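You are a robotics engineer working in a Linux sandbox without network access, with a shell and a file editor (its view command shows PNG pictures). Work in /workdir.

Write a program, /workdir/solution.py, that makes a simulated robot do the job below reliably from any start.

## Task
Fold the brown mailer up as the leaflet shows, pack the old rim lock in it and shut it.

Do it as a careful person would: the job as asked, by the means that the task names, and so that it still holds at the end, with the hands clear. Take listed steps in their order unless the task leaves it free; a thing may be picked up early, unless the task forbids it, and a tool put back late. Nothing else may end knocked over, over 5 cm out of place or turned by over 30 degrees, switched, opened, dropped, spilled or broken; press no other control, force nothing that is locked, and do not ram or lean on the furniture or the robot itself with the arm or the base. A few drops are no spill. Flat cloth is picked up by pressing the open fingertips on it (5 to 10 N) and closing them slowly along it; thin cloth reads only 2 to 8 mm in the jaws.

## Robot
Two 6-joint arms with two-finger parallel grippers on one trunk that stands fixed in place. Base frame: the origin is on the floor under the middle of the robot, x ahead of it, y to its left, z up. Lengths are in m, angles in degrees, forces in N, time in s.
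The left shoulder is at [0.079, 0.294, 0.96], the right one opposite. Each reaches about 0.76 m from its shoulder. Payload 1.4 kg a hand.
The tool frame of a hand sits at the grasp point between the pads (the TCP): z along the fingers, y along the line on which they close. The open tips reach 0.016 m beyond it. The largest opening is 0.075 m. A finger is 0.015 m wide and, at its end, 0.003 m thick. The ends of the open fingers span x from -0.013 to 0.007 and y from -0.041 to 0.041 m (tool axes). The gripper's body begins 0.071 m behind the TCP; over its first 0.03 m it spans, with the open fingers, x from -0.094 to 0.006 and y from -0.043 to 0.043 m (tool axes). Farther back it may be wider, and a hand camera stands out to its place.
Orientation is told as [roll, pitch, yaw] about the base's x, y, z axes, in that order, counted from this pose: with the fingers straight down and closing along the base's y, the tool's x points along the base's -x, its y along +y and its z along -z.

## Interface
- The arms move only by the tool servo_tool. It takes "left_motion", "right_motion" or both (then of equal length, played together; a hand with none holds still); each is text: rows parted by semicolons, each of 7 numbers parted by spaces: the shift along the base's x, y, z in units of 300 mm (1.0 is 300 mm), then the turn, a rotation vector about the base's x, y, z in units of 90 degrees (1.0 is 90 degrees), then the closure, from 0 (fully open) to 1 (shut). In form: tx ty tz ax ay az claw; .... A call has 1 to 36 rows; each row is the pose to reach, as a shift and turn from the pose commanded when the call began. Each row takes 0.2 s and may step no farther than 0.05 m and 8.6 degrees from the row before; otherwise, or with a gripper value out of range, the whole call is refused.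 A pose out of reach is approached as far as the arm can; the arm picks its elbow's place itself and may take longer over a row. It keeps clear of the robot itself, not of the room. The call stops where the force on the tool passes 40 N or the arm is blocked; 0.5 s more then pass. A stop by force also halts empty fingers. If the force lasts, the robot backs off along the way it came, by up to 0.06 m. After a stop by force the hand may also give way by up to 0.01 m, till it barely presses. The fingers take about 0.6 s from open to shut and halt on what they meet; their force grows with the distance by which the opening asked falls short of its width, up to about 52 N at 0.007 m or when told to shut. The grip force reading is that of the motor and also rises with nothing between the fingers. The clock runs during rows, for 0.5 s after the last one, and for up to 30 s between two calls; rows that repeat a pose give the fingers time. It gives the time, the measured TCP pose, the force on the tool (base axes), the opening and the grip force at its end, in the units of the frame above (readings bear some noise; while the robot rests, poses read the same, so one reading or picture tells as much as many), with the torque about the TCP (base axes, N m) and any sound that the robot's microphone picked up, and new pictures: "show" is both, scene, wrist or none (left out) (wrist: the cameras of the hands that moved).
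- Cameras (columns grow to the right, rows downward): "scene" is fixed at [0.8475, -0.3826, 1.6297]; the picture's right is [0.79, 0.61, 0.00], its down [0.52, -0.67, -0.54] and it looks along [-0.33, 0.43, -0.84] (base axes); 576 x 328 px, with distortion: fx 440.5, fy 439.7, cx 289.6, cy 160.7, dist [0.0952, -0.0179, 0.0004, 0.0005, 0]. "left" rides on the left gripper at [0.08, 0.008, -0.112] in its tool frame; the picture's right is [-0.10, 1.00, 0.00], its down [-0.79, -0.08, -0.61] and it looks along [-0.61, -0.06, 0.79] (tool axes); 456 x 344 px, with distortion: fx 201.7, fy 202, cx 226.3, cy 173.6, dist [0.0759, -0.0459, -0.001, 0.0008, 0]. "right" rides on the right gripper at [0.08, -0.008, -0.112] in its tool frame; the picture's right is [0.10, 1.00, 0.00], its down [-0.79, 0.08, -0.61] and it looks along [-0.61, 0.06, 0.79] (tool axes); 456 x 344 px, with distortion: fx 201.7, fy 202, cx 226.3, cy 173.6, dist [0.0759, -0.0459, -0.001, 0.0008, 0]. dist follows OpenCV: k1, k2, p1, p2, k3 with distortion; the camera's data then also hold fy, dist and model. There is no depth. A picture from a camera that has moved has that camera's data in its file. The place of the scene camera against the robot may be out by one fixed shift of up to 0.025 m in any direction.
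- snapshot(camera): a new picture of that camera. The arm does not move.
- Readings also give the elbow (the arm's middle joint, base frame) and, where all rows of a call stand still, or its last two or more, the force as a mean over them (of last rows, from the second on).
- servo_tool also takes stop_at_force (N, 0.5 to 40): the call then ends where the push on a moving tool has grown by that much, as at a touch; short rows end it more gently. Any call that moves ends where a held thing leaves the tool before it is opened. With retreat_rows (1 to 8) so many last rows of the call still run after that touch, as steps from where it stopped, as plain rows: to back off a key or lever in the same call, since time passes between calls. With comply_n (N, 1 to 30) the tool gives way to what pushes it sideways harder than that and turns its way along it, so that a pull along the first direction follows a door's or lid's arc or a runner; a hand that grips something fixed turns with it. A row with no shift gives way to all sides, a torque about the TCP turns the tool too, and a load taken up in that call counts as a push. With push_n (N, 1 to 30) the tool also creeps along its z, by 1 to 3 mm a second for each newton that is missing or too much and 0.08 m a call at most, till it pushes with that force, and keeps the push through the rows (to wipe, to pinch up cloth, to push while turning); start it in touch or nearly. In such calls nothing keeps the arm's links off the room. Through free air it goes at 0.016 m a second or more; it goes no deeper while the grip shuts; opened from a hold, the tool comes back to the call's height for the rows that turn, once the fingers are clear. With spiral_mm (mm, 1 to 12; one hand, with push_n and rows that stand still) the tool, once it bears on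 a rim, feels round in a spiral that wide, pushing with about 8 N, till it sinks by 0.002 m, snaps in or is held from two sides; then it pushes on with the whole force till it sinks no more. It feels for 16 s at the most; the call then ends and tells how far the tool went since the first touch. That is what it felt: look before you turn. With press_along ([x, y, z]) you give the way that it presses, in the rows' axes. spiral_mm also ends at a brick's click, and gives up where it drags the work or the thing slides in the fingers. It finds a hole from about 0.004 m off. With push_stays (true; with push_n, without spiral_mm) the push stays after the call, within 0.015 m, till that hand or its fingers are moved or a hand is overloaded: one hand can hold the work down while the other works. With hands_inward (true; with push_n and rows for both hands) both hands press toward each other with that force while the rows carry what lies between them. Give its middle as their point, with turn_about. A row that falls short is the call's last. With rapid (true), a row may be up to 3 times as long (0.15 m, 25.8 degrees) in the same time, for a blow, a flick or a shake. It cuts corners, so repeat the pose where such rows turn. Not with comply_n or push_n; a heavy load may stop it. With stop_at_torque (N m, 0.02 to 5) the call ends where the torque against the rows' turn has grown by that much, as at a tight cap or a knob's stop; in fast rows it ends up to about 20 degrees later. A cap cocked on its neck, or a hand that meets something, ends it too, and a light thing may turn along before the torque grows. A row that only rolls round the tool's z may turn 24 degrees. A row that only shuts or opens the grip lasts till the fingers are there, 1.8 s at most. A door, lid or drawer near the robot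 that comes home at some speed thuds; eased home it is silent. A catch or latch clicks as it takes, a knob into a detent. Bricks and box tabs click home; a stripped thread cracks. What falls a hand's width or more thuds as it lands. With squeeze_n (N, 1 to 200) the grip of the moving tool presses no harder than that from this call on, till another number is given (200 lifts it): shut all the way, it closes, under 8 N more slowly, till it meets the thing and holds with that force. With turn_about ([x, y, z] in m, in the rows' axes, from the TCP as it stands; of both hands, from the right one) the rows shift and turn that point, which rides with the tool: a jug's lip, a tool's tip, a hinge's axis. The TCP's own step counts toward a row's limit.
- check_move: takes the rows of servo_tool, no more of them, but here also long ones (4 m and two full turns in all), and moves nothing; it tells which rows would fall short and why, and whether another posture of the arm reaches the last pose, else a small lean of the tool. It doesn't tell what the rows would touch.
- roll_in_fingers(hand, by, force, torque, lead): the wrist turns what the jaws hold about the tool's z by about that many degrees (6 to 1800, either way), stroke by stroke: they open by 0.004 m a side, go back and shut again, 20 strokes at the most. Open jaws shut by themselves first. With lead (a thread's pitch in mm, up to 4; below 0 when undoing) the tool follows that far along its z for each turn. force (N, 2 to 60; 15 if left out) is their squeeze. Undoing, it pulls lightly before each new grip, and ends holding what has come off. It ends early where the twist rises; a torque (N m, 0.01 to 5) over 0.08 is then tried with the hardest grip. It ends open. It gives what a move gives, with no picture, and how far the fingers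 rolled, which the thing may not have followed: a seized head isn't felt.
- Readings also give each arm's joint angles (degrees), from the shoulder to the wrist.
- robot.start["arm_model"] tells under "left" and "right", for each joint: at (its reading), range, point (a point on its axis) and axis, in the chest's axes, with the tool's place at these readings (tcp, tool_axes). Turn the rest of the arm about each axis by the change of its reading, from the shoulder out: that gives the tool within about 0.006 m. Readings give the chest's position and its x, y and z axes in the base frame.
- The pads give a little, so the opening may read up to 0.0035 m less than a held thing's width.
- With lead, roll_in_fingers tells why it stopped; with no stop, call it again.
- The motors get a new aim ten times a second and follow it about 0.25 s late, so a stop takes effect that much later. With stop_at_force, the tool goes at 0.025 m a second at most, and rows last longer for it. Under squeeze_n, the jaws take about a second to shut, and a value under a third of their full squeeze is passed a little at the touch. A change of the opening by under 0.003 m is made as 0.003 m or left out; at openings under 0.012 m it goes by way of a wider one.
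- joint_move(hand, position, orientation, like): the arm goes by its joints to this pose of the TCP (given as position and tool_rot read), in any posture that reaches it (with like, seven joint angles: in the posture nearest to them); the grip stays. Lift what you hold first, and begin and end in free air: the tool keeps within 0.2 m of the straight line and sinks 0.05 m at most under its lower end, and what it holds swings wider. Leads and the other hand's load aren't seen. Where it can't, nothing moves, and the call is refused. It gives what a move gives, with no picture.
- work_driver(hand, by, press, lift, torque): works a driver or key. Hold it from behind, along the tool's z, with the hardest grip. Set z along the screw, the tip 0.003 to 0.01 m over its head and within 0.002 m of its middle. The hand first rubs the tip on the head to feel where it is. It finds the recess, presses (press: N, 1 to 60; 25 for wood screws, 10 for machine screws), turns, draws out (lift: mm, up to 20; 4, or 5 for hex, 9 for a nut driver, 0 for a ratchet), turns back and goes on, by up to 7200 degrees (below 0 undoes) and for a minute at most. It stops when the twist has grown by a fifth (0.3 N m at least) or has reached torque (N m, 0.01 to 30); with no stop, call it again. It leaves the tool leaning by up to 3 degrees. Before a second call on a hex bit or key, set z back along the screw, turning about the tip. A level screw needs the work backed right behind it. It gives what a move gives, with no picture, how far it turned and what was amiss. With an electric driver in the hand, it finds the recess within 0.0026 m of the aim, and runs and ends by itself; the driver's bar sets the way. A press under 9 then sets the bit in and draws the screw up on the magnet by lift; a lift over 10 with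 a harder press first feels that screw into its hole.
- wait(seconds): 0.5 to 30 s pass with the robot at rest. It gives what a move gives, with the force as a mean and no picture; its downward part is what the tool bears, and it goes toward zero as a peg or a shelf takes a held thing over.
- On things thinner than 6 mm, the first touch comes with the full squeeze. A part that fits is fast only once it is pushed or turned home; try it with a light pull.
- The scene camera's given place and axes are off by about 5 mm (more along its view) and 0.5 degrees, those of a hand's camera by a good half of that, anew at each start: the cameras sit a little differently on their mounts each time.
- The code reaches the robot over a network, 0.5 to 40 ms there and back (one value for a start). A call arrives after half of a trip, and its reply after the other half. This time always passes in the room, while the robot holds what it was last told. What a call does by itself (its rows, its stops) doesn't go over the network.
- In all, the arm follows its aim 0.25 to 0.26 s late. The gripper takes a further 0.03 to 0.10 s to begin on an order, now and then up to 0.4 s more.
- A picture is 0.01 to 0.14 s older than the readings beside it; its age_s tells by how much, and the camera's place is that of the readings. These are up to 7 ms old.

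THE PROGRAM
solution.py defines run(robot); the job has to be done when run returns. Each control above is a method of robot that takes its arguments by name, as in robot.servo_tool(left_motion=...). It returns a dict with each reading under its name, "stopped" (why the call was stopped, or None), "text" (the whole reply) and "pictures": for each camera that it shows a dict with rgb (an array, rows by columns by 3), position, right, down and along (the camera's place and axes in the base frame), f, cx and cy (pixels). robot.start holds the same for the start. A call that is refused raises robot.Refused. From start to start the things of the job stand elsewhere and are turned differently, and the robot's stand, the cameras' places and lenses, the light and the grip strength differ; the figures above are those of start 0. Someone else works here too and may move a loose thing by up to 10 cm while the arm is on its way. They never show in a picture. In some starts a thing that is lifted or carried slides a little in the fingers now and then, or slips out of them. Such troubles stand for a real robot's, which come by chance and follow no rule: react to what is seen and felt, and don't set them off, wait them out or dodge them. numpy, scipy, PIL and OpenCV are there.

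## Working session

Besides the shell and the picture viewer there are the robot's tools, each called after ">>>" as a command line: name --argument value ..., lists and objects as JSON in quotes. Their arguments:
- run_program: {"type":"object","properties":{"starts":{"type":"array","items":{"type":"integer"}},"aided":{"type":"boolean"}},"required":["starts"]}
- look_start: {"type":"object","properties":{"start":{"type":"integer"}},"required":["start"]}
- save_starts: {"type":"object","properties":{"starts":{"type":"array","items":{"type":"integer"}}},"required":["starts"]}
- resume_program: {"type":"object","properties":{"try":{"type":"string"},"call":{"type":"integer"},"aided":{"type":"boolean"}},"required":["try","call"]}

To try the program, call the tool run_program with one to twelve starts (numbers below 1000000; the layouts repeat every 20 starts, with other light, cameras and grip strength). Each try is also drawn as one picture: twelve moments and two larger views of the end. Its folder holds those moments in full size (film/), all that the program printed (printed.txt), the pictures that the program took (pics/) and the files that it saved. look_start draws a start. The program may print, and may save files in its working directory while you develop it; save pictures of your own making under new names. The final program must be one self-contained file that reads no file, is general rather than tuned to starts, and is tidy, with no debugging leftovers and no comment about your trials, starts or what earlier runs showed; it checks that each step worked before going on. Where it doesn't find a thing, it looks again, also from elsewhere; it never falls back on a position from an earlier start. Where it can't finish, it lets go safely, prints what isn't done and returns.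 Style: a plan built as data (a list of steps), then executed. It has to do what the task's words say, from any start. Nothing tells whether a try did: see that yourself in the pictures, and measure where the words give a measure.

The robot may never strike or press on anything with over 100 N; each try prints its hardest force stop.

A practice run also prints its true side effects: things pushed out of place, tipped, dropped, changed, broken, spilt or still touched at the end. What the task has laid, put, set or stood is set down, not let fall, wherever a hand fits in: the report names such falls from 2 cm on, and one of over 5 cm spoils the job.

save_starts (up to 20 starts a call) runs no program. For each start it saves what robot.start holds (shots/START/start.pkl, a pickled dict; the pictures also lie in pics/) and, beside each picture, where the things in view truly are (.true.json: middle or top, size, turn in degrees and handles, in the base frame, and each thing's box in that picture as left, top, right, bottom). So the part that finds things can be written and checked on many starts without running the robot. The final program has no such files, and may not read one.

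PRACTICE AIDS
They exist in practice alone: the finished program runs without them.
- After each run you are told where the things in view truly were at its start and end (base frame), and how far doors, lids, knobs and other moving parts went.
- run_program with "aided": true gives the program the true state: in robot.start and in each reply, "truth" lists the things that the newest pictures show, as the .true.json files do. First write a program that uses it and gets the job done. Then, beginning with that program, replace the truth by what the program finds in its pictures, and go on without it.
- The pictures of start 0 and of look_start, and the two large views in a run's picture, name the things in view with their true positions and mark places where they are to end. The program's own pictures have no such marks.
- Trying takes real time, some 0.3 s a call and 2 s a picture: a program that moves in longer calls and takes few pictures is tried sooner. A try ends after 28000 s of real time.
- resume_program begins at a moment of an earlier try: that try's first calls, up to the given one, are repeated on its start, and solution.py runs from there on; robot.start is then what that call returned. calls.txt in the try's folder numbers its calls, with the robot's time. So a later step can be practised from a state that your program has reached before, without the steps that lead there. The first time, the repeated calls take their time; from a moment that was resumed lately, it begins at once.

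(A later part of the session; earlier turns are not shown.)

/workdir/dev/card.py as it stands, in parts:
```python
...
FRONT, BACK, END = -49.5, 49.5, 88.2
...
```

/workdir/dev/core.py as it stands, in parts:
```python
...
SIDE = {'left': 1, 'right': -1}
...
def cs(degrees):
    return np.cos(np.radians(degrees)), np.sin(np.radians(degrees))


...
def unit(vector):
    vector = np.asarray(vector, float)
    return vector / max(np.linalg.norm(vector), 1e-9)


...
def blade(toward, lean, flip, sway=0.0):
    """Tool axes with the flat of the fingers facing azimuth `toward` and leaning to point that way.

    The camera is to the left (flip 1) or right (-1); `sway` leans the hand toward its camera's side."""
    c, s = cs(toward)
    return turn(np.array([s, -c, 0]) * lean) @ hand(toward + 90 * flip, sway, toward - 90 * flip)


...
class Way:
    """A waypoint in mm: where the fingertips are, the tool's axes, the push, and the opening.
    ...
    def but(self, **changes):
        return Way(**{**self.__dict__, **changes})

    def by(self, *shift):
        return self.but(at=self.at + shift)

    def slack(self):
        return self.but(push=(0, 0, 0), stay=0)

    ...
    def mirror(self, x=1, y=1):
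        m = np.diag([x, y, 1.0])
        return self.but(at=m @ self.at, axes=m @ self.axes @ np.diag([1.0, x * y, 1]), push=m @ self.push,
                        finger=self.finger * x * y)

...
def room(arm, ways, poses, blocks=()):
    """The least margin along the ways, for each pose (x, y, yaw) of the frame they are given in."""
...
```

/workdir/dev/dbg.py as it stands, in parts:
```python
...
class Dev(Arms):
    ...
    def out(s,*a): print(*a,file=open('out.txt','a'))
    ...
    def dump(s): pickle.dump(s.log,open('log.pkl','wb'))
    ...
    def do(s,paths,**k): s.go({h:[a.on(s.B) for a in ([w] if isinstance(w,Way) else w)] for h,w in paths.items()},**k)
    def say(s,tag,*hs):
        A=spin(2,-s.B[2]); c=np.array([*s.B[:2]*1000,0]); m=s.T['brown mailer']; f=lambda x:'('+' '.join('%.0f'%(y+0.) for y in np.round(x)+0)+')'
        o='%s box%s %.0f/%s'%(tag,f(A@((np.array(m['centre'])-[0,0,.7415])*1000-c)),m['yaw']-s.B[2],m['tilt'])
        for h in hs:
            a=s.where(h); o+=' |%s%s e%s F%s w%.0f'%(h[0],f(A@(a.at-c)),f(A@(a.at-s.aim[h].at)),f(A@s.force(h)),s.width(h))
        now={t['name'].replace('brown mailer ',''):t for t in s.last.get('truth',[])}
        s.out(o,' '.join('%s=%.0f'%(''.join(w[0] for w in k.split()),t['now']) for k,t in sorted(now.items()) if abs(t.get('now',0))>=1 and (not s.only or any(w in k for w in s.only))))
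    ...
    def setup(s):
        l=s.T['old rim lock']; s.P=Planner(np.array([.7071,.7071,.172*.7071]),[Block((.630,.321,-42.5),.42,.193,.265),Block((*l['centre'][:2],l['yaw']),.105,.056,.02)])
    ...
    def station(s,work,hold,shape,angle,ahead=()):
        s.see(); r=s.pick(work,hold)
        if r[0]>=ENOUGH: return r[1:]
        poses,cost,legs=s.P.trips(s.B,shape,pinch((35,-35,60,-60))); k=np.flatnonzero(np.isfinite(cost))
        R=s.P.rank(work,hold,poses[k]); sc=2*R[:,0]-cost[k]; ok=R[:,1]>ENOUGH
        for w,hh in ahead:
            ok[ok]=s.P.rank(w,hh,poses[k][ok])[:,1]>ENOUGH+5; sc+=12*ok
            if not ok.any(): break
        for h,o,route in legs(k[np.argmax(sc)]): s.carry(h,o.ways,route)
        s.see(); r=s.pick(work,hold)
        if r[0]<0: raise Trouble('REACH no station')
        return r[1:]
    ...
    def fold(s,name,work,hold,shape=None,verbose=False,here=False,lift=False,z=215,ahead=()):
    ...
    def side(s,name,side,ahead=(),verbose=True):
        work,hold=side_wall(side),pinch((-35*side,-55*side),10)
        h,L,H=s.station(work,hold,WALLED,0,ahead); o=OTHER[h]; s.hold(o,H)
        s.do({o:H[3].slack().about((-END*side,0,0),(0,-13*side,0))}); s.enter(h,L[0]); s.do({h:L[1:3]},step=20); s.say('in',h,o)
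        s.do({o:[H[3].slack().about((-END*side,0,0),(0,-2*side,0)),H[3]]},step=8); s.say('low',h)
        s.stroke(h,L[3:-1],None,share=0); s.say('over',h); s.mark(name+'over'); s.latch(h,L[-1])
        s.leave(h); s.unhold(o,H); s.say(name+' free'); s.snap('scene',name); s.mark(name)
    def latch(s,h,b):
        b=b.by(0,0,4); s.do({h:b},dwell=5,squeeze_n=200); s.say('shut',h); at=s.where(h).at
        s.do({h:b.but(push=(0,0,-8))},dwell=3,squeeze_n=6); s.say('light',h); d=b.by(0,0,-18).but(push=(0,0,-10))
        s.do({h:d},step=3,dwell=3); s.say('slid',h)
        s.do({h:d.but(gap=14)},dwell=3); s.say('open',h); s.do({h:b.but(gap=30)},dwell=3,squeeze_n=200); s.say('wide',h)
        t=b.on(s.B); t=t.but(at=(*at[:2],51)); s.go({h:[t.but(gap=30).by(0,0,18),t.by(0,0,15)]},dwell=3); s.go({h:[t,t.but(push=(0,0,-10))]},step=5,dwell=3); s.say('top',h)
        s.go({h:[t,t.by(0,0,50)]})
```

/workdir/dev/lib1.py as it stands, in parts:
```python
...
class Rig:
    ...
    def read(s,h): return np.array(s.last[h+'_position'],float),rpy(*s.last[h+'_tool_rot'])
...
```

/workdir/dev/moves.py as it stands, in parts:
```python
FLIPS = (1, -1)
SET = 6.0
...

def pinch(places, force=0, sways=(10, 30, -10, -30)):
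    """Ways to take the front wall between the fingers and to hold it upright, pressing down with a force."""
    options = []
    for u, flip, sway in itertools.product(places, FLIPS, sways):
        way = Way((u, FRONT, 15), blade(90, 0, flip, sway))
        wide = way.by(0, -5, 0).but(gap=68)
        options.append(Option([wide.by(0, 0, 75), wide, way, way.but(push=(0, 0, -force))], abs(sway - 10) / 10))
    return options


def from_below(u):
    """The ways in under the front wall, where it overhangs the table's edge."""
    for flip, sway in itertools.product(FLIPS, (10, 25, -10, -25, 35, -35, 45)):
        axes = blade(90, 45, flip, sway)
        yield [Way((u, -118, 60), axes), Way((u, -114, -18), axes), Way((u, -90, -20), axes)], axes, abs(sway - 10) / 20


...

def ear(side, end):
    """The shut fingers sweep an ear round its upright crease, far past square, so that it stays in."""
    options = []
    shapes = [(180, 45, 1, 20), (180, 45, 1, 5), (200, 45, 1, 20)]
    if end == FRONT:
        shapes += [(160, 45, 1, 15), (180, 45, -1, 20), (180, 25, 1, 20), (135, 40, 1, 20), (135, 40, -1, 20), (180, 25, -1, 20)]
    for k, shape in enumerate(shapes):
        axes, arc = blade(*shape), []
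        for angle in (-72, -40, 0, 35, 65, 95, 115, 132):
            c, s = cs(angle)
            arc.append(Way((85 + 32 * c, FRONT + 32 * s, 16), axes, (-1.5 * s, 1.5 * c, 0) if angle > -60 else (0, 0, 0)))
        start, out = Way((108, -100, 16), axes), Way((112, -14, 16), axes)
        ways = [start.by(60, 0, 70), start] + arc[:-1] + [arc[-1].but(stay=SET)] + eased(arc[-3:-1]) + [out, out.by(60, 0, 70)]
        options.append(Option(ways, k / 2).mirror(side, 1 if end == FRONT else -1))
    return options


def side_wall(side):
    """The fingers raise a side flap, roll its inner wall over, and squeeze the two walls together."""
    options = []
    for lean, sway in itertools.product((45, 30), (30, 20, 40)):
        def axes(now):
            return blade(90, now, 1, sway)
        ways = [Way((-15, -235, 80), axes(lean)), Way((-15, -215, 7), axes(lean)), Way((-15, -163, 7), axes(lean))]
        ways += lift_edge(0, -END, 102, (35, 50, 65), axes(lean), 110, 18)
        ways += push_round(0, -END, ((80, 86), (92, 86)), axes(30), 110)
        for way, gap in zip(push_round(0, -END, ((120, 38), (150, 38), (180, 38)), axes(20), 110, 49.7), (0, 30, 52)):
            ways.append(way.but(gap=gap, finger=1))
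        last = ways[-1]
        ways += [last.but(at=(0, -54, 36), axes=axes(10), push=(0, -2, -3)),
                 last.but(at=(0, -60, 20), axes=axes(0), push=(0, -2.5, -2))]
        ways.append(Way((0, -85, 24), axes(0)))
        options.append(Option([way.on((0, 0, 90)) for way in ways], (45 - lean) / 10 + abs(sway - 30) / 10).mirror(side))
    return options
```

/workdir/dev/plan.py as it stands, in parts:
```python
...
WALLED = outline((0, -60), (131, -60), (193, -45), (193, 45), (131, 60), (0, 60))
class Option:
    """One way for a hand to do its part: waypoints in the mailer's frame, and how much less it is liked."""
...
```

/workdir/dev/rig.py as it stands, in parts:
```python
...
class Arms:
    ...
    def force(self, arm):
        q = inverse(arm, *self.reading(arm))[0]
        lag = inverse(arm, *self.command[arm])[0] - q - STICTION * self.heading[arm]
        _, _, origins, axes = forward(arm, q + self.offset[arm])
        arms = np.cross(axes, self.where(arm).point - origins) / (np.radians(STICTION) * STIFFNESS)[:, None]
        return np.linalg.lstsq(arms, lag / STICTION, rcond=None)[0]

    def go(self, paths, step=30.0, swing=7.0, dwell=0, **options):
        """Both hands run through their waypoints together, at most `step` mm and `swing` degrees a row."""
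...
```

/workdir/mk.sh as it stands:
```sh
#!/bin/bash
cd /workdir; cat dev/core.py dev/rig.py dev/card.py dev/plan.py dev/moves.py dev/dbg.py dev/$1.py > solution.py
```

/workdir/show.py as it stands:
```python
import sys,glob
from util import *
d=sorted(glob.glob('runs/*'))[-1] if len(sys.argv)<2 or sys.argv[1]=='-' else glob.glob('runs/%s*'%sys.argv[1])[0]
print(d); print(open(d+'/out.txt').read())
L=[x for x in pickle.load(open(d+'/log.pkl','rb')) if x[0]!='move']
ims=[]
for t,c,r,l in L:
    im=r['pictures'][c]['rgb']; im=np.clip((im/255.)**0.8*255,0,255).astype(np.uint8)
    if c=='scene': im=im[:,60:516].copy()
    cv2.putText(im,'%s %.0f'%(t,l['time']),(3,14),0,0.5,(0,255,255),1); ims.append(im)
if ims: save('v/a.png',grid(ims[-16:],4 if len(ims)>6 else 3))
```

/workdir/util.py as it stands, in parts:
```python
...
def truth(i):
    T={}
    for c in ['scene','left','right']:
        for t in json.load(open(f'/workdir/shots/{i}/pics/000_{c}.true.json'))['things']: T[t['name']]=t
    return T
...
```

```bash
cd /workdir; python - <<'E'
s=open('dev/moves.py').read()
old=s[s.index("def pinch("):s.index("def from_below")]
s=s.replace(old,'''def pinch(places, force=0):
    """Ways to take the front wall between the fingers and to hold it upright, pressing down with a force."""
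    options = []
    for u, flip, sway in itertools.product(places, FLIPS, (10, 30, -10)):
        spread = 33 * np.tan(np.radians([-max(sway, 0), 45 - sway])) + (-7, 5)
        if np.abs(u + flip * spread).max() < 74:
            way = Way((u, FRONT, 15), blade(90, 0, flip, sway))
            wide = way.by(0, -5, 0).but(gap=68)
            options.append(Option([wide.by(0, 0, 75), wide, way, way.but(push=(0, 0, -force))], abs(sway - 15) / 10))
    return options


''')
old=s[s.index("def ear("):s.index("def side_wall")]
s=s.replace(old,'''def ear(side, end):
    """The shut fingers sweep an ear round its upright crease, far past square, so that it stays in."""
    shapes = [(180, 45, 1, 15), (160, 45, 1, 0), (200, 45, 1, 30), (180, 45, -1, 30), (135, 45, 1, -15)]
    if end == FRONT:
        shapes += [(180, 30, 1, 15), (160, 30, 1, 0), (135, 30, 1, -15), (200, 30, 1, 22)]
        start, angles = (112, -90, 16), (-45, 0, 35, 65, 95, 115, 132)
    else:
        shapes += [(200, 45, -1, 15)]
        start, angles = (100, -108, 16), (-72, -40, 0, 35, 65, 95, 115, 132)
    options = []
    for k, shape in enumerate(shapes):
        axes = blade(*shape)
        ways = [Way(start, axes).by(50, 0, 60), Way(start, axes)]
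        for angle in angles:
            c, s = cs(angle)
            ways.append(Way((85 + 32 * c, FRONT + 32 * s, 16), axes, np.array([-s, c, 0]) * 1.5 * (angle > -10)))
        ways += [ways.pop().but(stay=SET), ways[-1].slack().by(25, -5, 45), ways[-1].slack().by(80, 0, 85)]
        options.append(Option(ways, k / 4).mirror(side, 1 if end == FRONT else -1))
    return options


''')
open('dev/moves.py','w').write(s)
s=open('dev/dbg.py').read()
s=s.replace("pinch((35,-35,60,-60))","pinch((25,-25,45,-45))").replace("pinch((-35*side,-55*side),10)","pinch((-25*side,-44*side,-58*side),10)")
s=s.replace("t=t.but(at=(*at[:2],51))","t=t.but(at=(*(at[:2]-3*unit(at[:2]-1000*s.B[:2])),51))")
s=s.replace("""        s.do({h:d.but(gap=14)},dwell=3); s.say('open',h); s.do({h:b.but(gap=30)},dwell=3,squeeze_n=200); s.say('wide',h)""","""        s.do({h:[d.but(gap=14),b.but(gap=30)]},dwell=3); s.say('wide',h)""").replace("t.by(0,0,15)]},dwell=3); s.go({h:[t,t.but(push=(0,0,-10))]}","t.by(0,0,15)]},dwell=3,squeeze_n=200); s.go({h:[t,t.but(push=(0,0,-10))]}")
open('dev/dbg.py','w').write(s)
E
cat > dev/e21.py <<'E'
def run(robot):
    g=Dev(robot,'/workdir/runs/051_start3/b.pkl'); g.setup()
    E=lambda side,end:(ear(side,end),pinch((-25*side,-44*side,-58*side),6))
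    S=lambda side:(side_wall(side),pinch((-25*side,-44*side,-58*side),10))
    try:
        Q=((1,BACK),(-1,BACK),(1,FRONT),(-1,FRONT))
        for k,q in enumerate(Q): g.fold('e%d'%k,*E(*q),WALLED,ahead=[E(*x) for x in Q[k+1:]]+[S(-1),S(1)])
        g.only=('wall',)
        g.side('s1',-1,ahead=[S(1)])
        g.side('s2',1)
    except Trouble as e: g.out(e,g.last['text'][:100])
    finally: g.dump()
E
./mk.sh e21; time python mock.py 3 runs/051_start3/b.pkl
```

```text
plan None [-999. -999. -999. -999. -999.] [ 0.426 -0.02  18.   ]
plan carry right 6 [ 4.26e-01 -4.50e-02  7.80e+01]
plan left [24. 25.  0.  0.  0.] [ 4.26e-01 -4.50e-02  7.80e+01]
plan None [-999. -999. -999. -999. -999.] [ 4.26e-01 -4.50e-02  7.80e+01]
plan carry right 20 [  0.426  -0.095 -87.   ]
plan left [24. 25.  0.  3.  2.] [  0.426  -0.095 -87.   ]
plan right [23. 25.  1.  6.  5.] [  0.426  -0.095 -87.   ]
plan left [23. 25.  0.  6.  7.] [  0.426  -0.095 -87.   ]
plan left [16. 18.  0.  1.  8.] [  0.426  -0.095 -87.   ]
plan right [16. 18.  1.  1.  6.] [  0.426  -0.095 -87.   ]
 t=395
real	0m8.566s
user	0m8.238s
sys	0m0.291s
```

>>> resume_program --try "051_start3" --call 55 --aided true

```text
start 3: the program ran to its end; ended at 413 s after 119 calls; force stops 0; side effects: none; picture: runs/054_start3/film.png
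truly, at the start (base frame, m): brown mailer middle [0.392, -0.008, 0.741], turned -16.0 degrees; old rim lock middle [0.588, -0.172, 0.75], turned 35.0 degrees; brown mailer inside top [0.393, -0.004, 0.743], turned -16.0 degrees; brown mailer front wall middle [0.373, -0.078, 0.741], turned to 0.0 degrees (shut 90.0, open 0.0); brown mailer left back ear middle [0.31, 0.09, 0.741], turned to 0.0 degrees (shut 90.0, open 0.0); brown mailer left inner wall middle [0.232, 0.037, 0.741], turned to 0.0 degrees (shut 90.0, open 0.0); brown mailer left wall top middle [0.258, 0.03, 0.741], turned to -0.0 degrees (shut 90.0, open 0.0); brown mailer left outer wall middle [0.284, 0.023, 0.741], turned to -0.0 degrees (shut 90.0, open 0.0); brown mailer left front ear middle [0.271, -0.048, 0.741], turned to -0.0 degrees (shut 90.0, open 0.0); brown mailer right front ear middle [0.475, -0.106, 0.741], turned to -0.0 degrees (shut 90.0, open 0.0); brown mailer left lid wing middle [0.341, 0.159, 0.741], turned to 0.0 degrees (shut 90.0, open 0.0); brown mailer back wall middle [0.412, 0.063, 0.741], turned to -0.0 degrees (shut 90.0, open 0.0); brown mailer lid middle [0.432, 0.132, 0.741], turned to -0.0 degrees (shut 90.0, open 0.0); brown mailer right outer wall middle [0.501, -0.038, 0.741], turned to -0.0 degrees (shut 90.0, open 0.0); brown mailer right wall top middle [0.527, -0.045, 0.741], turned to 0.0 degrees (shut 90.0, open 0.0); brown mailer tuck flap middle [0.45, 0.198, 0.741], turned to -0.0 degrees (shut 90.0, open 0.0)
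truly, at the end (base frame, m): brown mailer middle [0.451, -0.099, 0.741], turned -89.0 degrees; old rim lock middle [0.588, -0.172, 0.75], turned 35.0 degrees; brown mailer inside top [0.455, -0.099, 0.743], turned -89.0 degrees; brown mailer right wall top middle [0.453, -0.184, 0.789], turned to 90.6 degrees (shut 90.0, open 0.0); brown mailer right front ear middle [0.425, -0.185, 0.764], turned to 89.4 degrees (shut 90.0, open 0.0); brown mailer right lid wing middle [0.521, -0.191, 0.835], turned to 0.0 degrees (shut 90.0, open 0.0); brown mailer right outer wall middle [0.453, -0.188, 0.766], turned to 89.4 degrees (shut 90.0, open 0.0); brown mailer right inner wall middle [0.453, -0.181, 0.766], turned to 88.5 degrees (shut 90.0, open 0.0); brown mailer right back ear middle [0.481, -0.184, 0.764], turned to 89.4 degrees (shut 90.0, open 0.0); mailer leaflet middle [0.633, 0.319, 0.873], turned -43.0 degrees; brown mailer front wall middle [0.401, -0.1, 0.765], turned to 90.1 degrees (shut 90.0, open 0.0); brown mailer tuck flap middle [0.543, -0.097, 0.898], turned to -1.3 degrees (shut 90.0, open 0.0); brown mailer lid middle [0.518, -0.097, 0.834], turned to -20.4 degrees (shut 90.0, open 0.0); brown mailer back wall middle [0.5, -0.098, 0.766], turned to 89.4 degrees (shut 90.0, open 0.0)
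truly, parts that move: brown mailer front wall turns from 90 (shut) to 0 (open) degrees: 0 at the start, 0 to 90.6 on the way, 90.1 at the end; brown mailer left back ear turns from 90 (shut) to 0 (open) degrees: 0 at the start, -73.9 to 148.2 on the way, 89.4 at the end; brown mailer left inner wall turns from 90 (shut) to 0 (open) degrees: 0 at the start, 0 to 111.2 on the way, 87.3 at the end; brown mailer left wall top turns from 90 (shut) to 0 (open) degrees: -0 at the start, -0 to 94.8 on the way, 91.8 at the end; brown mailer left outer wall turns from 90 (shut) to 0 (open) degrees: -0 at the start, -0 to 90.2 on the way, 89.4 at the end; brown mailer left front ear turns from 90 (shut) to 0 (open) degrees: -0 at the start, -0 to 153.3 on the way, 89.4 at the end; brown mailer right front ear turns from 90 (shut) to 0 (open) degrees: -0 at the start, -0 to 157.8 on the way, 89.4 at the end; brown mailer left lid wing turns from 90 (shut) to 0 (open) degrees: 0 at the start, 0 to 0 on the way, 0 at the end
```

```bash
cd /workdir; python show.py | grep -v '^plan'
```

```text
runs/054_start3
carried box(0 0 -1) -1/0 |r(25 -48 16) e(0 1 1) F(0 0 0) w2 bw=89 fw=90 lbe=-42 l=-21 rbe=-41 rfe=1
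e0 held box(-2 -5 -1) -1/0 |l(61 29 14) e(-3 3 -2) F(0 1 0) w0 |r(-28 -51 14) e(-3 -2 -1) F(0 1 -4) w2 bw=88 fw=90 lbe=-41 l=-21 rbe=157 rfe=1
e0 free box(-1 0 -1) -1/0 bw=82 lbe=-41 l=-21 tf=-1
MARK e0 call 77
carried box(1 6 3) 0/4 |r(43 -46 16) e(-2 4 1) F(0 0 0) w2 bw=83 fw=85 lbe=-33 l=-21 rbe=92 rfe=1
e1 held box(0 3 -1) 0/0 |l(-61 28 19) e(3 2 3) F(-1 0 2) w0 |r(25 -48 13) e(0 2 -2) F(0 0 -6) w2 bw=84 fw=90 lbe=148 l=-21 rbe=92 rfe=1
e1 free box(0 3 -1) 0/0 bw=84 fw=64 l=-21 rbe=92 rfe=1 tf=-1
MARK e1 call 100
e2 held box(-1 3 -1) 0/0 |r(61 -30 16) e(-3 -4 0) F(0 -1 0) w0 |l(-24 -49 15) e(1 1 0) F(0 0 -6) w2 bw=84 fw=90 lbe=87 l=-21 rbe=92 rfe=158
e2 free box(-1 4 -1) 0/0 bw=84 fw=64 l=-21 rbe=92 rfe=93 tf=-1
MARK e2 call 115
e3 held box(0 6 -1) 0/0 |l(-68 -25 14) e(-4 0 -2) F(2 -1 -1) w0 |r(42 -45 14) e(-2 4 -1) F(0 0 -7) w2 bw=84 fw=89 lbe=87 lfe=153 rbe=92 rfe=93
e3 free box(0 6 -1) 0/0 fw=65 l=-21 rbe=92 rfe=93 tf=-1
MARK e3 call 130
in box(6 5 20) 0/13 |l(-161 -16 6) e(2 -1 -1) F(-2 -1 2) w0 |r(51 -46 25) e(2 4 1) F(-1 0 -1) w2 bw=84 fw=89 row=11 rwt=2
low box(8 4 -1) 0/0 |l(-162 -15 5) e(1 0 -2) F(-2 -1 2) w0 bw=84 fw=90 liw=7 low=14 lwt=8 row=1 rwt=1
over box(8 4 -1) 0/0 |l(-65 -1 19) e(-5 -1 -1) F(-2 0 -2) w52 bw=85 fw=90 liw=65 low=89 lwt=95 row=1 rwt=1
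MARK s1over call 139
shut box(4 4 0) 0/0 |l(-83 -1 27) e(2 -1 -1) F(-1 -1 2) w8 bw=85 fw=89 liw=111 low=90 lwt=69 row=1 rwt=1
light box(4 4 -1) 0/0 |l(-84 -2 25) e(1 -2 -3) F(-1 0 -6) w9 bw=85 fw=89 liw=111 low=90 lwt=69 row=1 rwt=1
  HEARD heard: click
slid box(4 4 -1) 0/0 |l(-84 -4 4) e(1 -4 -6) F(-1 0 -8) w9 bw=88 fw=89 liw=98 low=90 lwt=82 row=1 rwt=1
wide box(4 4 -1) 0/0 |l(-86 -1 25) e(-1 -1 -3) F(0 0 -1) w30 bw=89 fw=90 liw=98 low=90 lwt=81 row=1 rwt=1
top box(4 4 -1) 0/0 |l(-79 0 52) e(1 0 1) F(0 0 -10) w0 bw=89 fw=90 liw=87 low=90 lwt=92 row=1 rwt=1
s1 free box(4 4 -1) 0/0 bw=89 fw=90 row=1 rwt=1
MARK s1 call 152
in box(-3 0 20) 0/13 |r(163 -15 7) e(0 0 0) F(0 0 0) w0 |l(-49 -49 26) e(-1 0 2) F(0 0 -1) w2 bw=89 fw=90 liw=87 low=89 lwt=92 row=1 rwt=1
low box(-4 2 0) 0/0 |r(164 -15 6) e(1 0 -1) F(0 0 1) w0 bw=89 fw=90 liw=87 low=89 lwt=92 riw=7 row=16 rwt=8
over box(-4 2 -1) 0/0 |r(66 -1 18) e(6 -1 -2) F(2 0 -3) w52 bw=89 fw=90 liw=87 low=89 lwt=92 riw=56 row=89 rwt=98
MARK s2over call 161
shut box(-1 1 0) 0/1 |r(85 -2 21) e(0 -2 -7) F(0 0 2) w8 bw=88 fw=91 liw=87 low=89 lwt=92 riw=111 row=90 rwt=69
light box(-1 1 0) -1/1 |r(86 -4 20) e(1 -4 -8) F(0 0 -5) w9 bw=88 fw=91 liw=87 low=89 lwt=92 riw=111 row=90 rwt=69
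  HEARD heard: click
slid box(-1 1 -1) -1/0 |r(86 -6 2) e(1 -6 -8) F(0 -1 -6) w9 bw=89 fw=90 liw=87 low=89 lwt=92 riw=98 row=90 rwt=83
wide box(-1 1 -1) -1/0 |r(86 1 29) e(1 1 1) F(0 0 -1) w30 bw=89 fw=90 liw=87 low=89 lwt=92 riw=97 row=90 rwt=82
top box(-1 1 -1) -1/0 |r(83 -4 50) e(1 -1 -1) F(0 0 -9) w0 bw=89 fw=90 liw=87 low=89 lwt=92 riw=89 row=89 rwt=90
s2 free box(-1 1 -1) -1/0 bw=89 fw=90 riw=88 row=89 rwt=91
MARK s2 call 174
```

View /workdir/v/a.png

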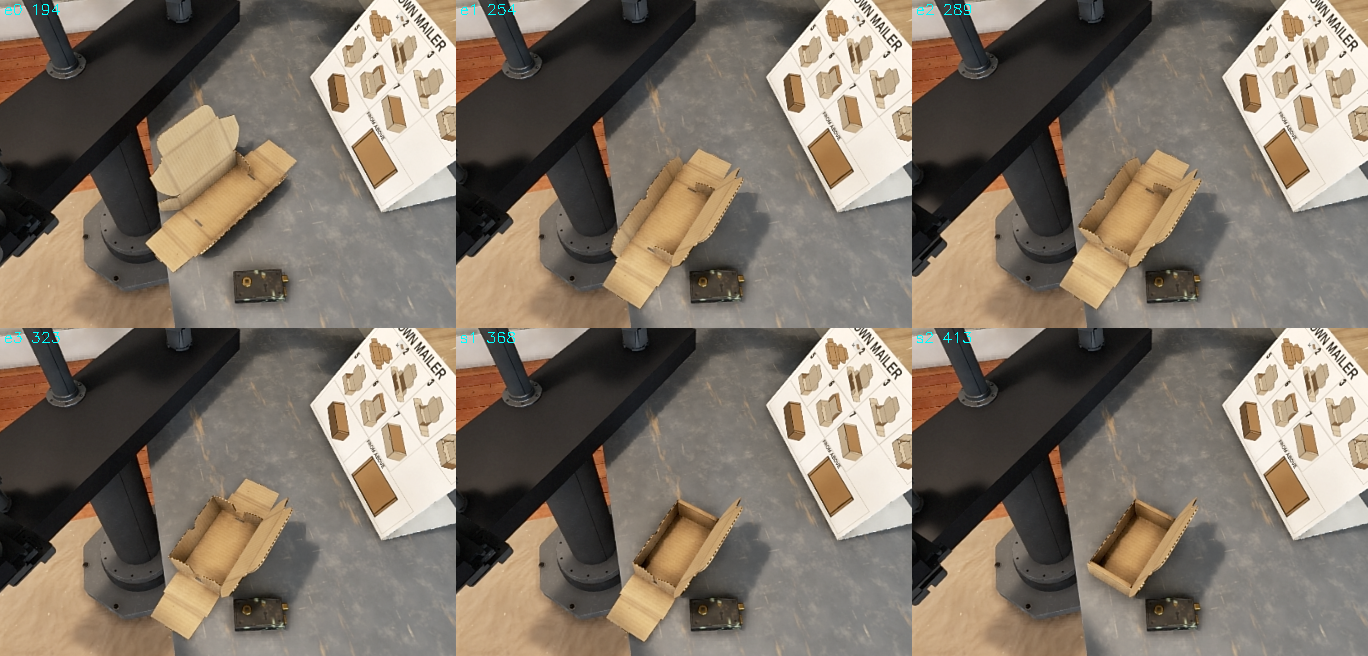

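```bash
cd /workdir; cat > /tmp/g.py <<'E'
exec(open('/workdir/geo.py').read())
from util import truth
for i in range(20):
    T=truth(i); l=T.get('old rim lock')
    if not l: print(i,'not in view'); continue
    p=np.array([*l['centre'][:2],l['yaw']]); o=[]
    for h in SIDE:
        r=[]
        for sway in (0,15,30,45):
            m=max(room(h,[w,w.by(0,0,80)],p)[0] for flip in FLIPS for lean in (0,) for w in [Way((0,0,6),blade(90,lean,flip,sway))])
            r.append(round(max(m,-99)))
        m=max(room(h,[w,w.by(0,0,40)],p)[0] for to in range(0,360,15) for flip in FLIPS for lean in (45,60) for w in [Way((0,0,20),blade(to,lean,flip,0))])
        o.append('%s %s touch %d'%(h[0],r,max(m,-99)))
    print(i,p.round(2),*o, l['size'] if i==0 else '')
E
python /tmp/g.py
```

```text
0 [ 6.8e-01 -7.0e-02 -7.9e+01] l [-99, -99, -99, -99] touch 54 r [-99, -99, -99, -99] touch 103 [0.105, 0.056, 0.02]
1 [ 0.6   0.35 -3.  ] l [-99, -2, 132, 117] touch 159 r [-99, -99, -99, -99] touch -99 
2 [  0.53   0.28 160.  ] l [7, 115, 112, 61] touch 131 r [-99, -99, -99, -99] touch 10 
3 [ 0.59 -0.17 35.  ] l [-99, -99, -99, -99] touch 81 r [-99, -8, 118, 128] touch 159 
4 [ 5.50e-01 -1.20e-01  1.68e+02] l [-99, -99, -95, 18] touch 118 r [-75, 37, 150, 117] touch 147 
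5 [   0.53   -0.16 -155.  ] l [-99, -99, -99, -99] touch 118 r [-28, 100, 125, 69] touch 134 
6 [ 6.20e-01 -1.10e-01 -1.38e+02] l [-99, -99, -99, -99] touch 90 r [-99, -99, 12, 132] touch 150 
7 [  0.54  -0.12 -48.  ] l [-99, -99, -56, 73] touch 133 r [28, 29, 71, 105] touch 137 
8 [   0.55    0.38 -109.  ] l [10, 72, 112, 130] touch 140 r [-99, -99, -99, -99] touch -99 
9 [  0.6    0.31 164.  ] l [-99, 2, 131, 120] touch 148 r [-99, -99, -99, -99] touch -99 
10 [ 0.54 -0.13 63.  ] l [-99, -99, -99, -99] touch 116 r [-39, 57, 147, 124] touch 146 
11 [ 0.64 -0.13 96.  ] l [-99, -99, -99, -99] touch 60 r [-99, -99, -99, -99] touch 143 
12 [ 5.10e-01 -3.00e-02 -1.02e+02] l [-51, -67, -18, 25] touch 153 r [-38, 13, 102, 150] touch 148 
13 [  0.54  -0.19 -57.  ] l [-99, -99, -99, -18] touch 97 r [34, 66, 91, 109] touch 137 
14 [  0.61  -0.   -24.  ] l [-99, -99, -33, 96] touch 140 r [-99, -99, -99, -25] touch 134 
15 [   0.59    0.27 -154.  ] l [-98, 14, 132, 124] touch 147 r [-99, -99, -99, -99] touch -53 
16 [5.6e-01 2.0e-02 6.1e+01] l [-99, -99, -99, -99] touch 155 r [-98, -99, 10, 124] touch 150 
17 [ 5.20e-01  1.00e-02 -1.28e+02] l [-47, -50, -44, -50] touch 160 r [-99, -39, 90, 141] touch 166 
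18 [  0.57  -0.19 -48.  ] l [-99, -99, -99, -59] touch 77 r [2, 15, 77, 132] touch 145 
19 [ 0.61 -0.18  1.  ] l [-99, -99, -99, -99] touch 59 r [-99, -40, 93, 138] touch 166 
```

```bash
cd /workdir; ls; ls dev runs | tail -90; wc -l dev/*.py; cat mk.sh; cat dev/core.py
```

```text
avg.npy
cal3.pkl
dev
feas.py
film.py
geo.py
k.py
mk.sh
mock.py
pics
poses.pkl
runs
shots
show.py
solution.py
start0
t1.py
t10.py
t2.py
t3.py
t4.py
t5.py
t6.py
t7.py
t8.py
t9.py
util.py
v
dev:
base.py
card.py
core.py
dbg.py
e1.py
e10.py
e11.py
e12.py
e13.py
e14.py
e15.py
e16.py
e17.py
e18.py
e19.py
e2.py
e20.py
e21.py
e22.py
e23.py
e3.py
e4.py
e5.py
e6.py
e7.py
e8.py
e9.py
kin.py
lib0.py
lib1.py
moves.py
plan.py
rig.py

runs:
002_start0
003_start3
004_start3
005_start3
006_start3
007_start3
008_start3
009_start3
010_start3
011_start3
012_start3
013_start18
014_start18
015_start18
016_start16
017_start18
018_start11
019_start11
020_start3
021_start3
022_start3
023_start3
024_start3
025_start3
026_start3
027_start3
028_start3
029_start3
030_start3
031_start3
032_start3
033_start3
034_start3
035_start3
036_start3
037_start3
038_start3
039_start3
040_start3
041_start3
042_start3
043_start3
044_start3
045_start3
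046_start3
047_start3
048_start3
049_start3
050_start3
051_start3
052_start3
053_start3
054_start3
   10 dev/base.py
   65 dev/card.py
  241 dev/core.py
  150 dev/dbg.py
   19 dev/e1.py
   23 dev/e10.py
   26 dev/e11.py
   22 dev/e12.py
   31 dev/e13.py
   25 dev/e14.py
   11 dev/e15.py
   13 dev/e16.py
   12 dev/e17.py
   12 dev/e18.py
   15 dev/e19.py
   25 dev/e2.py
   11 dev/e20.py
   12 dev/e21.py
    6 dev/e22.py
    5 dev/e23.py
   18 dev/e3.py
   20 dev/e4.py
   21 dev/e5.py
   19 dev/e6.py
   37 dev/e7.py
   27 dev/e8.py
   22 dev/e9.py
   23 dev/kin.py
   57 dev/lib0.py
  154 dev/lib1.py
  131 dev/moves.py
  148 dev/plan.py
  103 dev/rig.py
 1514 total
#!/bin/bash
cd /workdir; cat dev/core.py dev/rig.py dev/card.py dev/plan.py dev/moves.py dev/dbg.py dev/$1.py > solution.py
import itertools
import math
import pickle
import re

import cv2
import numpy as np
from scipy.spatial import cKDTree
from scipy.spatial.transform import Rotation

SIDE = {'left': 1, 'right': -1}
OTHER = {'left': 'right', 'right': 'left'}
TABLE = 0.740
OPEN = 75.0
DOWN = np.diag([-1.0, 1.0, -1.0])


def cs(degrees):
    return np.cos(np.radians(degrees)), np.sin(np.radians(degrees))


def spin(axis, degrees):
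    """Rotation matrices about the x (0), y (1) or z (2) axis."""
    c, s = cs(np.asarray(degrees, float))
    m = np.zeros(c.shape + (3, 3))
    i, j = (axis + 1) % 3, (axis + 2) % 3
    m[..., axis, axis] = 1
    m[..., i, i] = m[..., j, j] = c
    m[..., j, i], m[..., i, j] = s, -s
    return m


def turn(vector):
    return Rotation.from_rotvec(np.radians(vector)).as_matrix()


def turn_of(matrix):
    return Rotation.from_matrix(matrix).as_rotvec(degrees=True)


def apply(matrix, vector):
    return (matrix @ np.asarray(vector, float)[..., None])[..., 0]


def unit(vector):
    vector = np.asarray(vector, float)
    return vector / max(np.linalg.norm(vector), 1e-9)


def wrap(degrees):
    return (degrees + 180) % 360 - 180


def hand(camera, lean=0.0, toward=0.0):
    """Tool axes: the camera faces azimuth `camera`, then the fingers lean to point `toward`."""
    c, s = cs(toward)
    return turn(np.array([s, -c, 0]) * lean) @ spin(2, camera - 180) @ DOWN


def blade(toward, lean, flip, sway=0.0):
    """Tool axes with the flat of the fingers facing azimuth `toward` and leaning to point that way.

    The camera is to the left (flip 1) or right (-1); `sway` leans the hand toward its camera's side."""
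    c, s = cs(toward)
    return turn(np.array([s, -c, 0]) * lean) @ hand(toward + 90 * flip, sway, toward - 90 * flip)


# ---------------------------------------------------------------- the arms

UPPER, FORE, WRIST, BEND = 0.2639, 0.2523, 0.074, 13.77
WRIST_AT = np.array([-0.0442, 0, -0.1662])
TIP = np.array([0.0005, 0, 0.0155])
LIMITS = np.array([[-148, 173], [-88, 118], [2, 142], [-88, 88], [2, 178], [-118, 118]], float)
STIFFNESS = np.array([80, 80, 80, 10, 10, 10.0])
STICTION = np.array([0.25, 0.7, 0.43, 0.4, 0.4, 0.35])
BALLS = np.array([[0, 0, 0, .012], [-.022, 0, -.065, .04], [-.065, 0, -.08, .035], [-.05, 0, -.112, .04],
                  [-.044, 0, -.174, .035], [.085, 0, -.123, .02], [0, .04, -.075, .01], [0, -.04, -.075, .01]])
HULL = np.array([[0, 0, .005, .008], [-.01, 0, -.025, .022], [-.022, 0, -.065, .04], [-.065, 0, -.08, .035],
                 [-.05, 0, -.112, .045], [-.044, 0, -.166, .088], [.085, 0, -.123, .028], [.04, 0, -.12, .025],
                 [0, .045, -.085, .018], [0, -.045, -.085, .018]])
SOLID = HULL - [0, 0, 0, 0.04] * (HULL[:, 3:] > 0.08)


def forward(arm, q):
    """TCP, tool axes, and a point on and the direction of each joint's axis."""
    s = SIDE[arm]
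    q = np.moveaxis(np.asarray(q, float), -1, 0)
    swing = spin(2, -s * q[0])
    base = np.broadcast_to([0.06, 0.3 * s, 0.96], swing.shape[:-1])
    shoulder = base + 0.02 * swing[..., 0]
    elbow = shoulder + UPPER * (swing @ spin(1, q[1]))[..., 2]
    knuckle = elbow + FORE * (swing @ spin(1, q[1] + q[2] - BEND))[..., 2]
    pitched = swing @ spin(1, q[1] + q[2] + q[3])
    wrist = knuckle + WRIST * pitched[..., 2]
    axes = pitched @ spin(0, -s * (q[4] - 90)) @ spin(2, -s * q[5])
    across = swing[..., 1]
    return (wrist - axes @ WRIST_AT, axes, np.stack([base, shoulder, elbow, knuckle, wrist, wrist], -2),
            np.stack([-s * swing[..., 2], across, across, across, -s * pitched[..., 0], -s * axes[..., 2]], -2))


def inverse(arm, tcp, axes):
    """Joint angles, and by how much the arm is short of being stretched out."""
    s = SIDE[arm]
    w = tcp + axes @ WRIST_AT - [0.06, 0.3 * s, 0.96]
    swing = np.degrees(np.arctan2(w[..., 1], w[..., 0]))
    m = spin(2, -swing) @ axes
    pitch = np.degrees(np.arctan2(m[..., 0, 2], m[..., 2, 2])) % 360
    m = spin(1, -pitch) @ m
    yaw = np.degrees(np.arctan2(-m[..., 1, 2], m[..., 2, 2]))
    m = spin(0, -yaw) @ m
    roll = np.degrees(np.arctan2(m[..., 1, 0], m[..., 0, 0]))
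    c, n = cs(pitch)
    r, z = np.hypot(w[..., 0], w[..., 1]) - 0.02 - WRIST * n, w[..., 2] - WRIST * c
    far = np.hypot(r, z)
    e = np.arccos(np.clip((far ** 2 - UPPER ** 2 - FORE ** 2) / (2 * UPPER * FORE), -1, 1))
    q1 = np.degrees(np.arctan2(r, z) - np.arctan2(FORE * np.sin(e), UPPER + FORE * np.cos(e)))
    q2 = np.degrees(e) + BEND
    return np.stack([-s * swing, q1, q2, pitch - q1 - q2, 90 - s * yaw, -s * roll], -1), UPPER + FORE - far


def deflection(arm, q, point, force):
    """How far the soft joints must be commanded past q to push with `force` at `point`."""
    _, _, origins, axes = forward(arm, q)
    return np.degrees(apply(np.cross(axes, point[..., None, :] - origins), force) / STIFFNESS)


def balls(shape, tcp, axes):
    return tcp[..., None, :] + shape[:, :3] @ np.swapaxes(axes, -1, -2)


def margin(arm, tcp, axes, point=None, force=None):
    """Room in mm before a pose meets the arm's reach, a joint's end or the robot's mounting plate."""
    q, slack = inverse(arm, tcp, axes)
    if force is not None and np.any(force):
        q = q + deflection(arm, q, point, force)
        tcp, axes = forward(arm, q)[:2]
    at = balls(BALLS, tcp, axes)
    dx, dz = at[..., 0] - 0.153, np.maximum(at[..., 2] - 0.855, 0.805 - at[..., 2])
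    plate = np.hypot(np.maximum(dx, 0), np.maximum(dz, 0)) + np.minimum(np.maximum(dx, dz), 0) - BALLS[:, 3] - 0.018
    ends = np.minimum(q - LIMITS[:, 0], LIMITS[:, 1] - q).min(-1)
    return np.minimum(np.minimum(2000 * (slack - 0.003), 1000 * plate.min(-1)), 3 * (ends - 2))


def apart(one, two):
    """Room in mm between two hands, each given as (tcp, axes)."""
    a, b = balls(HULL, *one), balls(HULL, *two)
    gaps = np.linalg.norm(a[..., :, None, :] - b[..., None, :, :], axis=-1) - HULL[:, 3, None] - HULL[:, 3]
    return 1000 * gaps.min((-1, -2))


class Way:
    """A waypoint in mm: where the fingertips are, the tool's axes, the push, and the opening.

    `finger` is -1 or 1 to place one fingertip at the point, 0 to place the middle between them."""

    def __init__(self, at, axes, push=(0, 0, 0), gap=0.0, finger=0.0, stay=0.0):
        self.at, self.axes, self.push = np.array(at, float), axes, np.array(push, float)
        self.gap, self.finger, self.stay = gap, finger, stay

    def but(self, **changes):
        return Way(**{**self.__dict__, **changes})

    def by(self, *shift):
        return self.but(at=self.at + shift)

    def slack(self):
        return self.but(push=(0, 0, 0), stay=0)

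    def on(self, pose):
        """From the frame of a thing at pose (x, y, yaw) to the frame of the table."""
        m = spin(2, pose[2])
        return self.but(at=m @ self.at + [1000 * pose[0], 1000 * pose[1], 0], axes=m @ self.axes, push=m @ self.push)

    def mirror(self, x=1, y=1):
        m = np.diag([x, y, 1.0])
        return self.but(at=m @ self.at, axes=m @ self.axes @ np.diag([1.0, x * y, 1]), push=m @ self.push,
                        finger=self.finger * x * y)

    def about(self, centre, vector):
        m = turn(vector)
        return self.but(at=m @ (self.at - centre) + centre, axes=m @ self.axes)

    def toward(self, other, t):
        def mix(name):
            return getattr(self, name) * (1 - t) + getattr(other, name) * t
        axes = turn(turn_of(other.axes @ self.axes.T) * t) @ self.axes
        return Way(mix('at'), axes, mix('push'), mix('gap'), mix('finger'))

    @property
    def point(self):
        return self.at / 1000 + [0, 0, TABLE]

    @property
    def tcp(self):
        return self.point - self.axes @ (TIP + [0, self.finger * self.gap / 2000, 0])


class Block:
    """An upright box on the table that the hands and the mailer keep away from."""

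    def __init__(self, pose, length, width, height):
        self.pose, self.half = np.array(pose, float), np.array([length / 2, width / 2, height])

    def distance(self, points):
        local = (points - [*self.pose[:2], TABLE]) @ spin(2, self.pose[2])
        return np.linalg.norm(np.maximum(np.abs(local) - self.half, 0), axis=-1)


def placed(points, poses):
    """Points (n, 3) in metres, seen from each of the poses (x, y, yaw)."""
    poses = np.atleast_2d(poses)
    return np.asarray(points) @ np.swapaxes(spin(2, poses[:, 2]), -1, -2) + (poses * [1, 1, 0])[:, None]


def room(arm, ways, poses, blocks=()):
    """The least margin along the ways, for each pose (x, y, yaw) of the frame they are given in."""
    poses = np.atleast_2d(poses)
    tcp, point = (placed([getattr(way, name) for way in ways], poses) for name in ('tcp', 'point'))
    axes = spin(2, poses[:, 2])[:, None] @ np.array([way.axes for way in ways])
    least = margin(arm, tcp, axes, point, placed([way.push for way in ways], poses * [0, 0, 1]))
    for block in blocks:
        least = np.minimum(least, 1000 * (block.distance(balls(SOLID, tcp, axes)) - SOLID[:, 3]).min(-1))
    return least.min(-1)


def stack(ways):
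    return np.array([way.tcp for way in ways]), np.array([way.axes for way in ways])


def limbs(arm, tcp, axes):
    """Balls along the arm, from the hand to the shoulder."""
    joints = forward(arm, inverse(arm, tcp, axes)[0])[2]
    along = [joints[..., k, :] * (1 - t) + joints[..., k - 1, :] * t for k in (3, 2) for t in (0, 0.25, 0.5, 0.75)]
    return np.concatenate([balls(HULL, tcp, axes), np.stack(along, -2)], -2)


def arms_apart(left, right):
    """Room in mm between the whole arms, each given as (tcp, axes) in the base frame."""
    radii = np.append(HULL[:, 3], [0.055] * 8)
    gaps = np.linalg.norm(limbs('left', *left)[..., None, :] - limbs('right', *right)[..., None, :, :], axis=-1)
    return 1000 * (gaps - radii[:, None] - radii).min((-1, -2))
```

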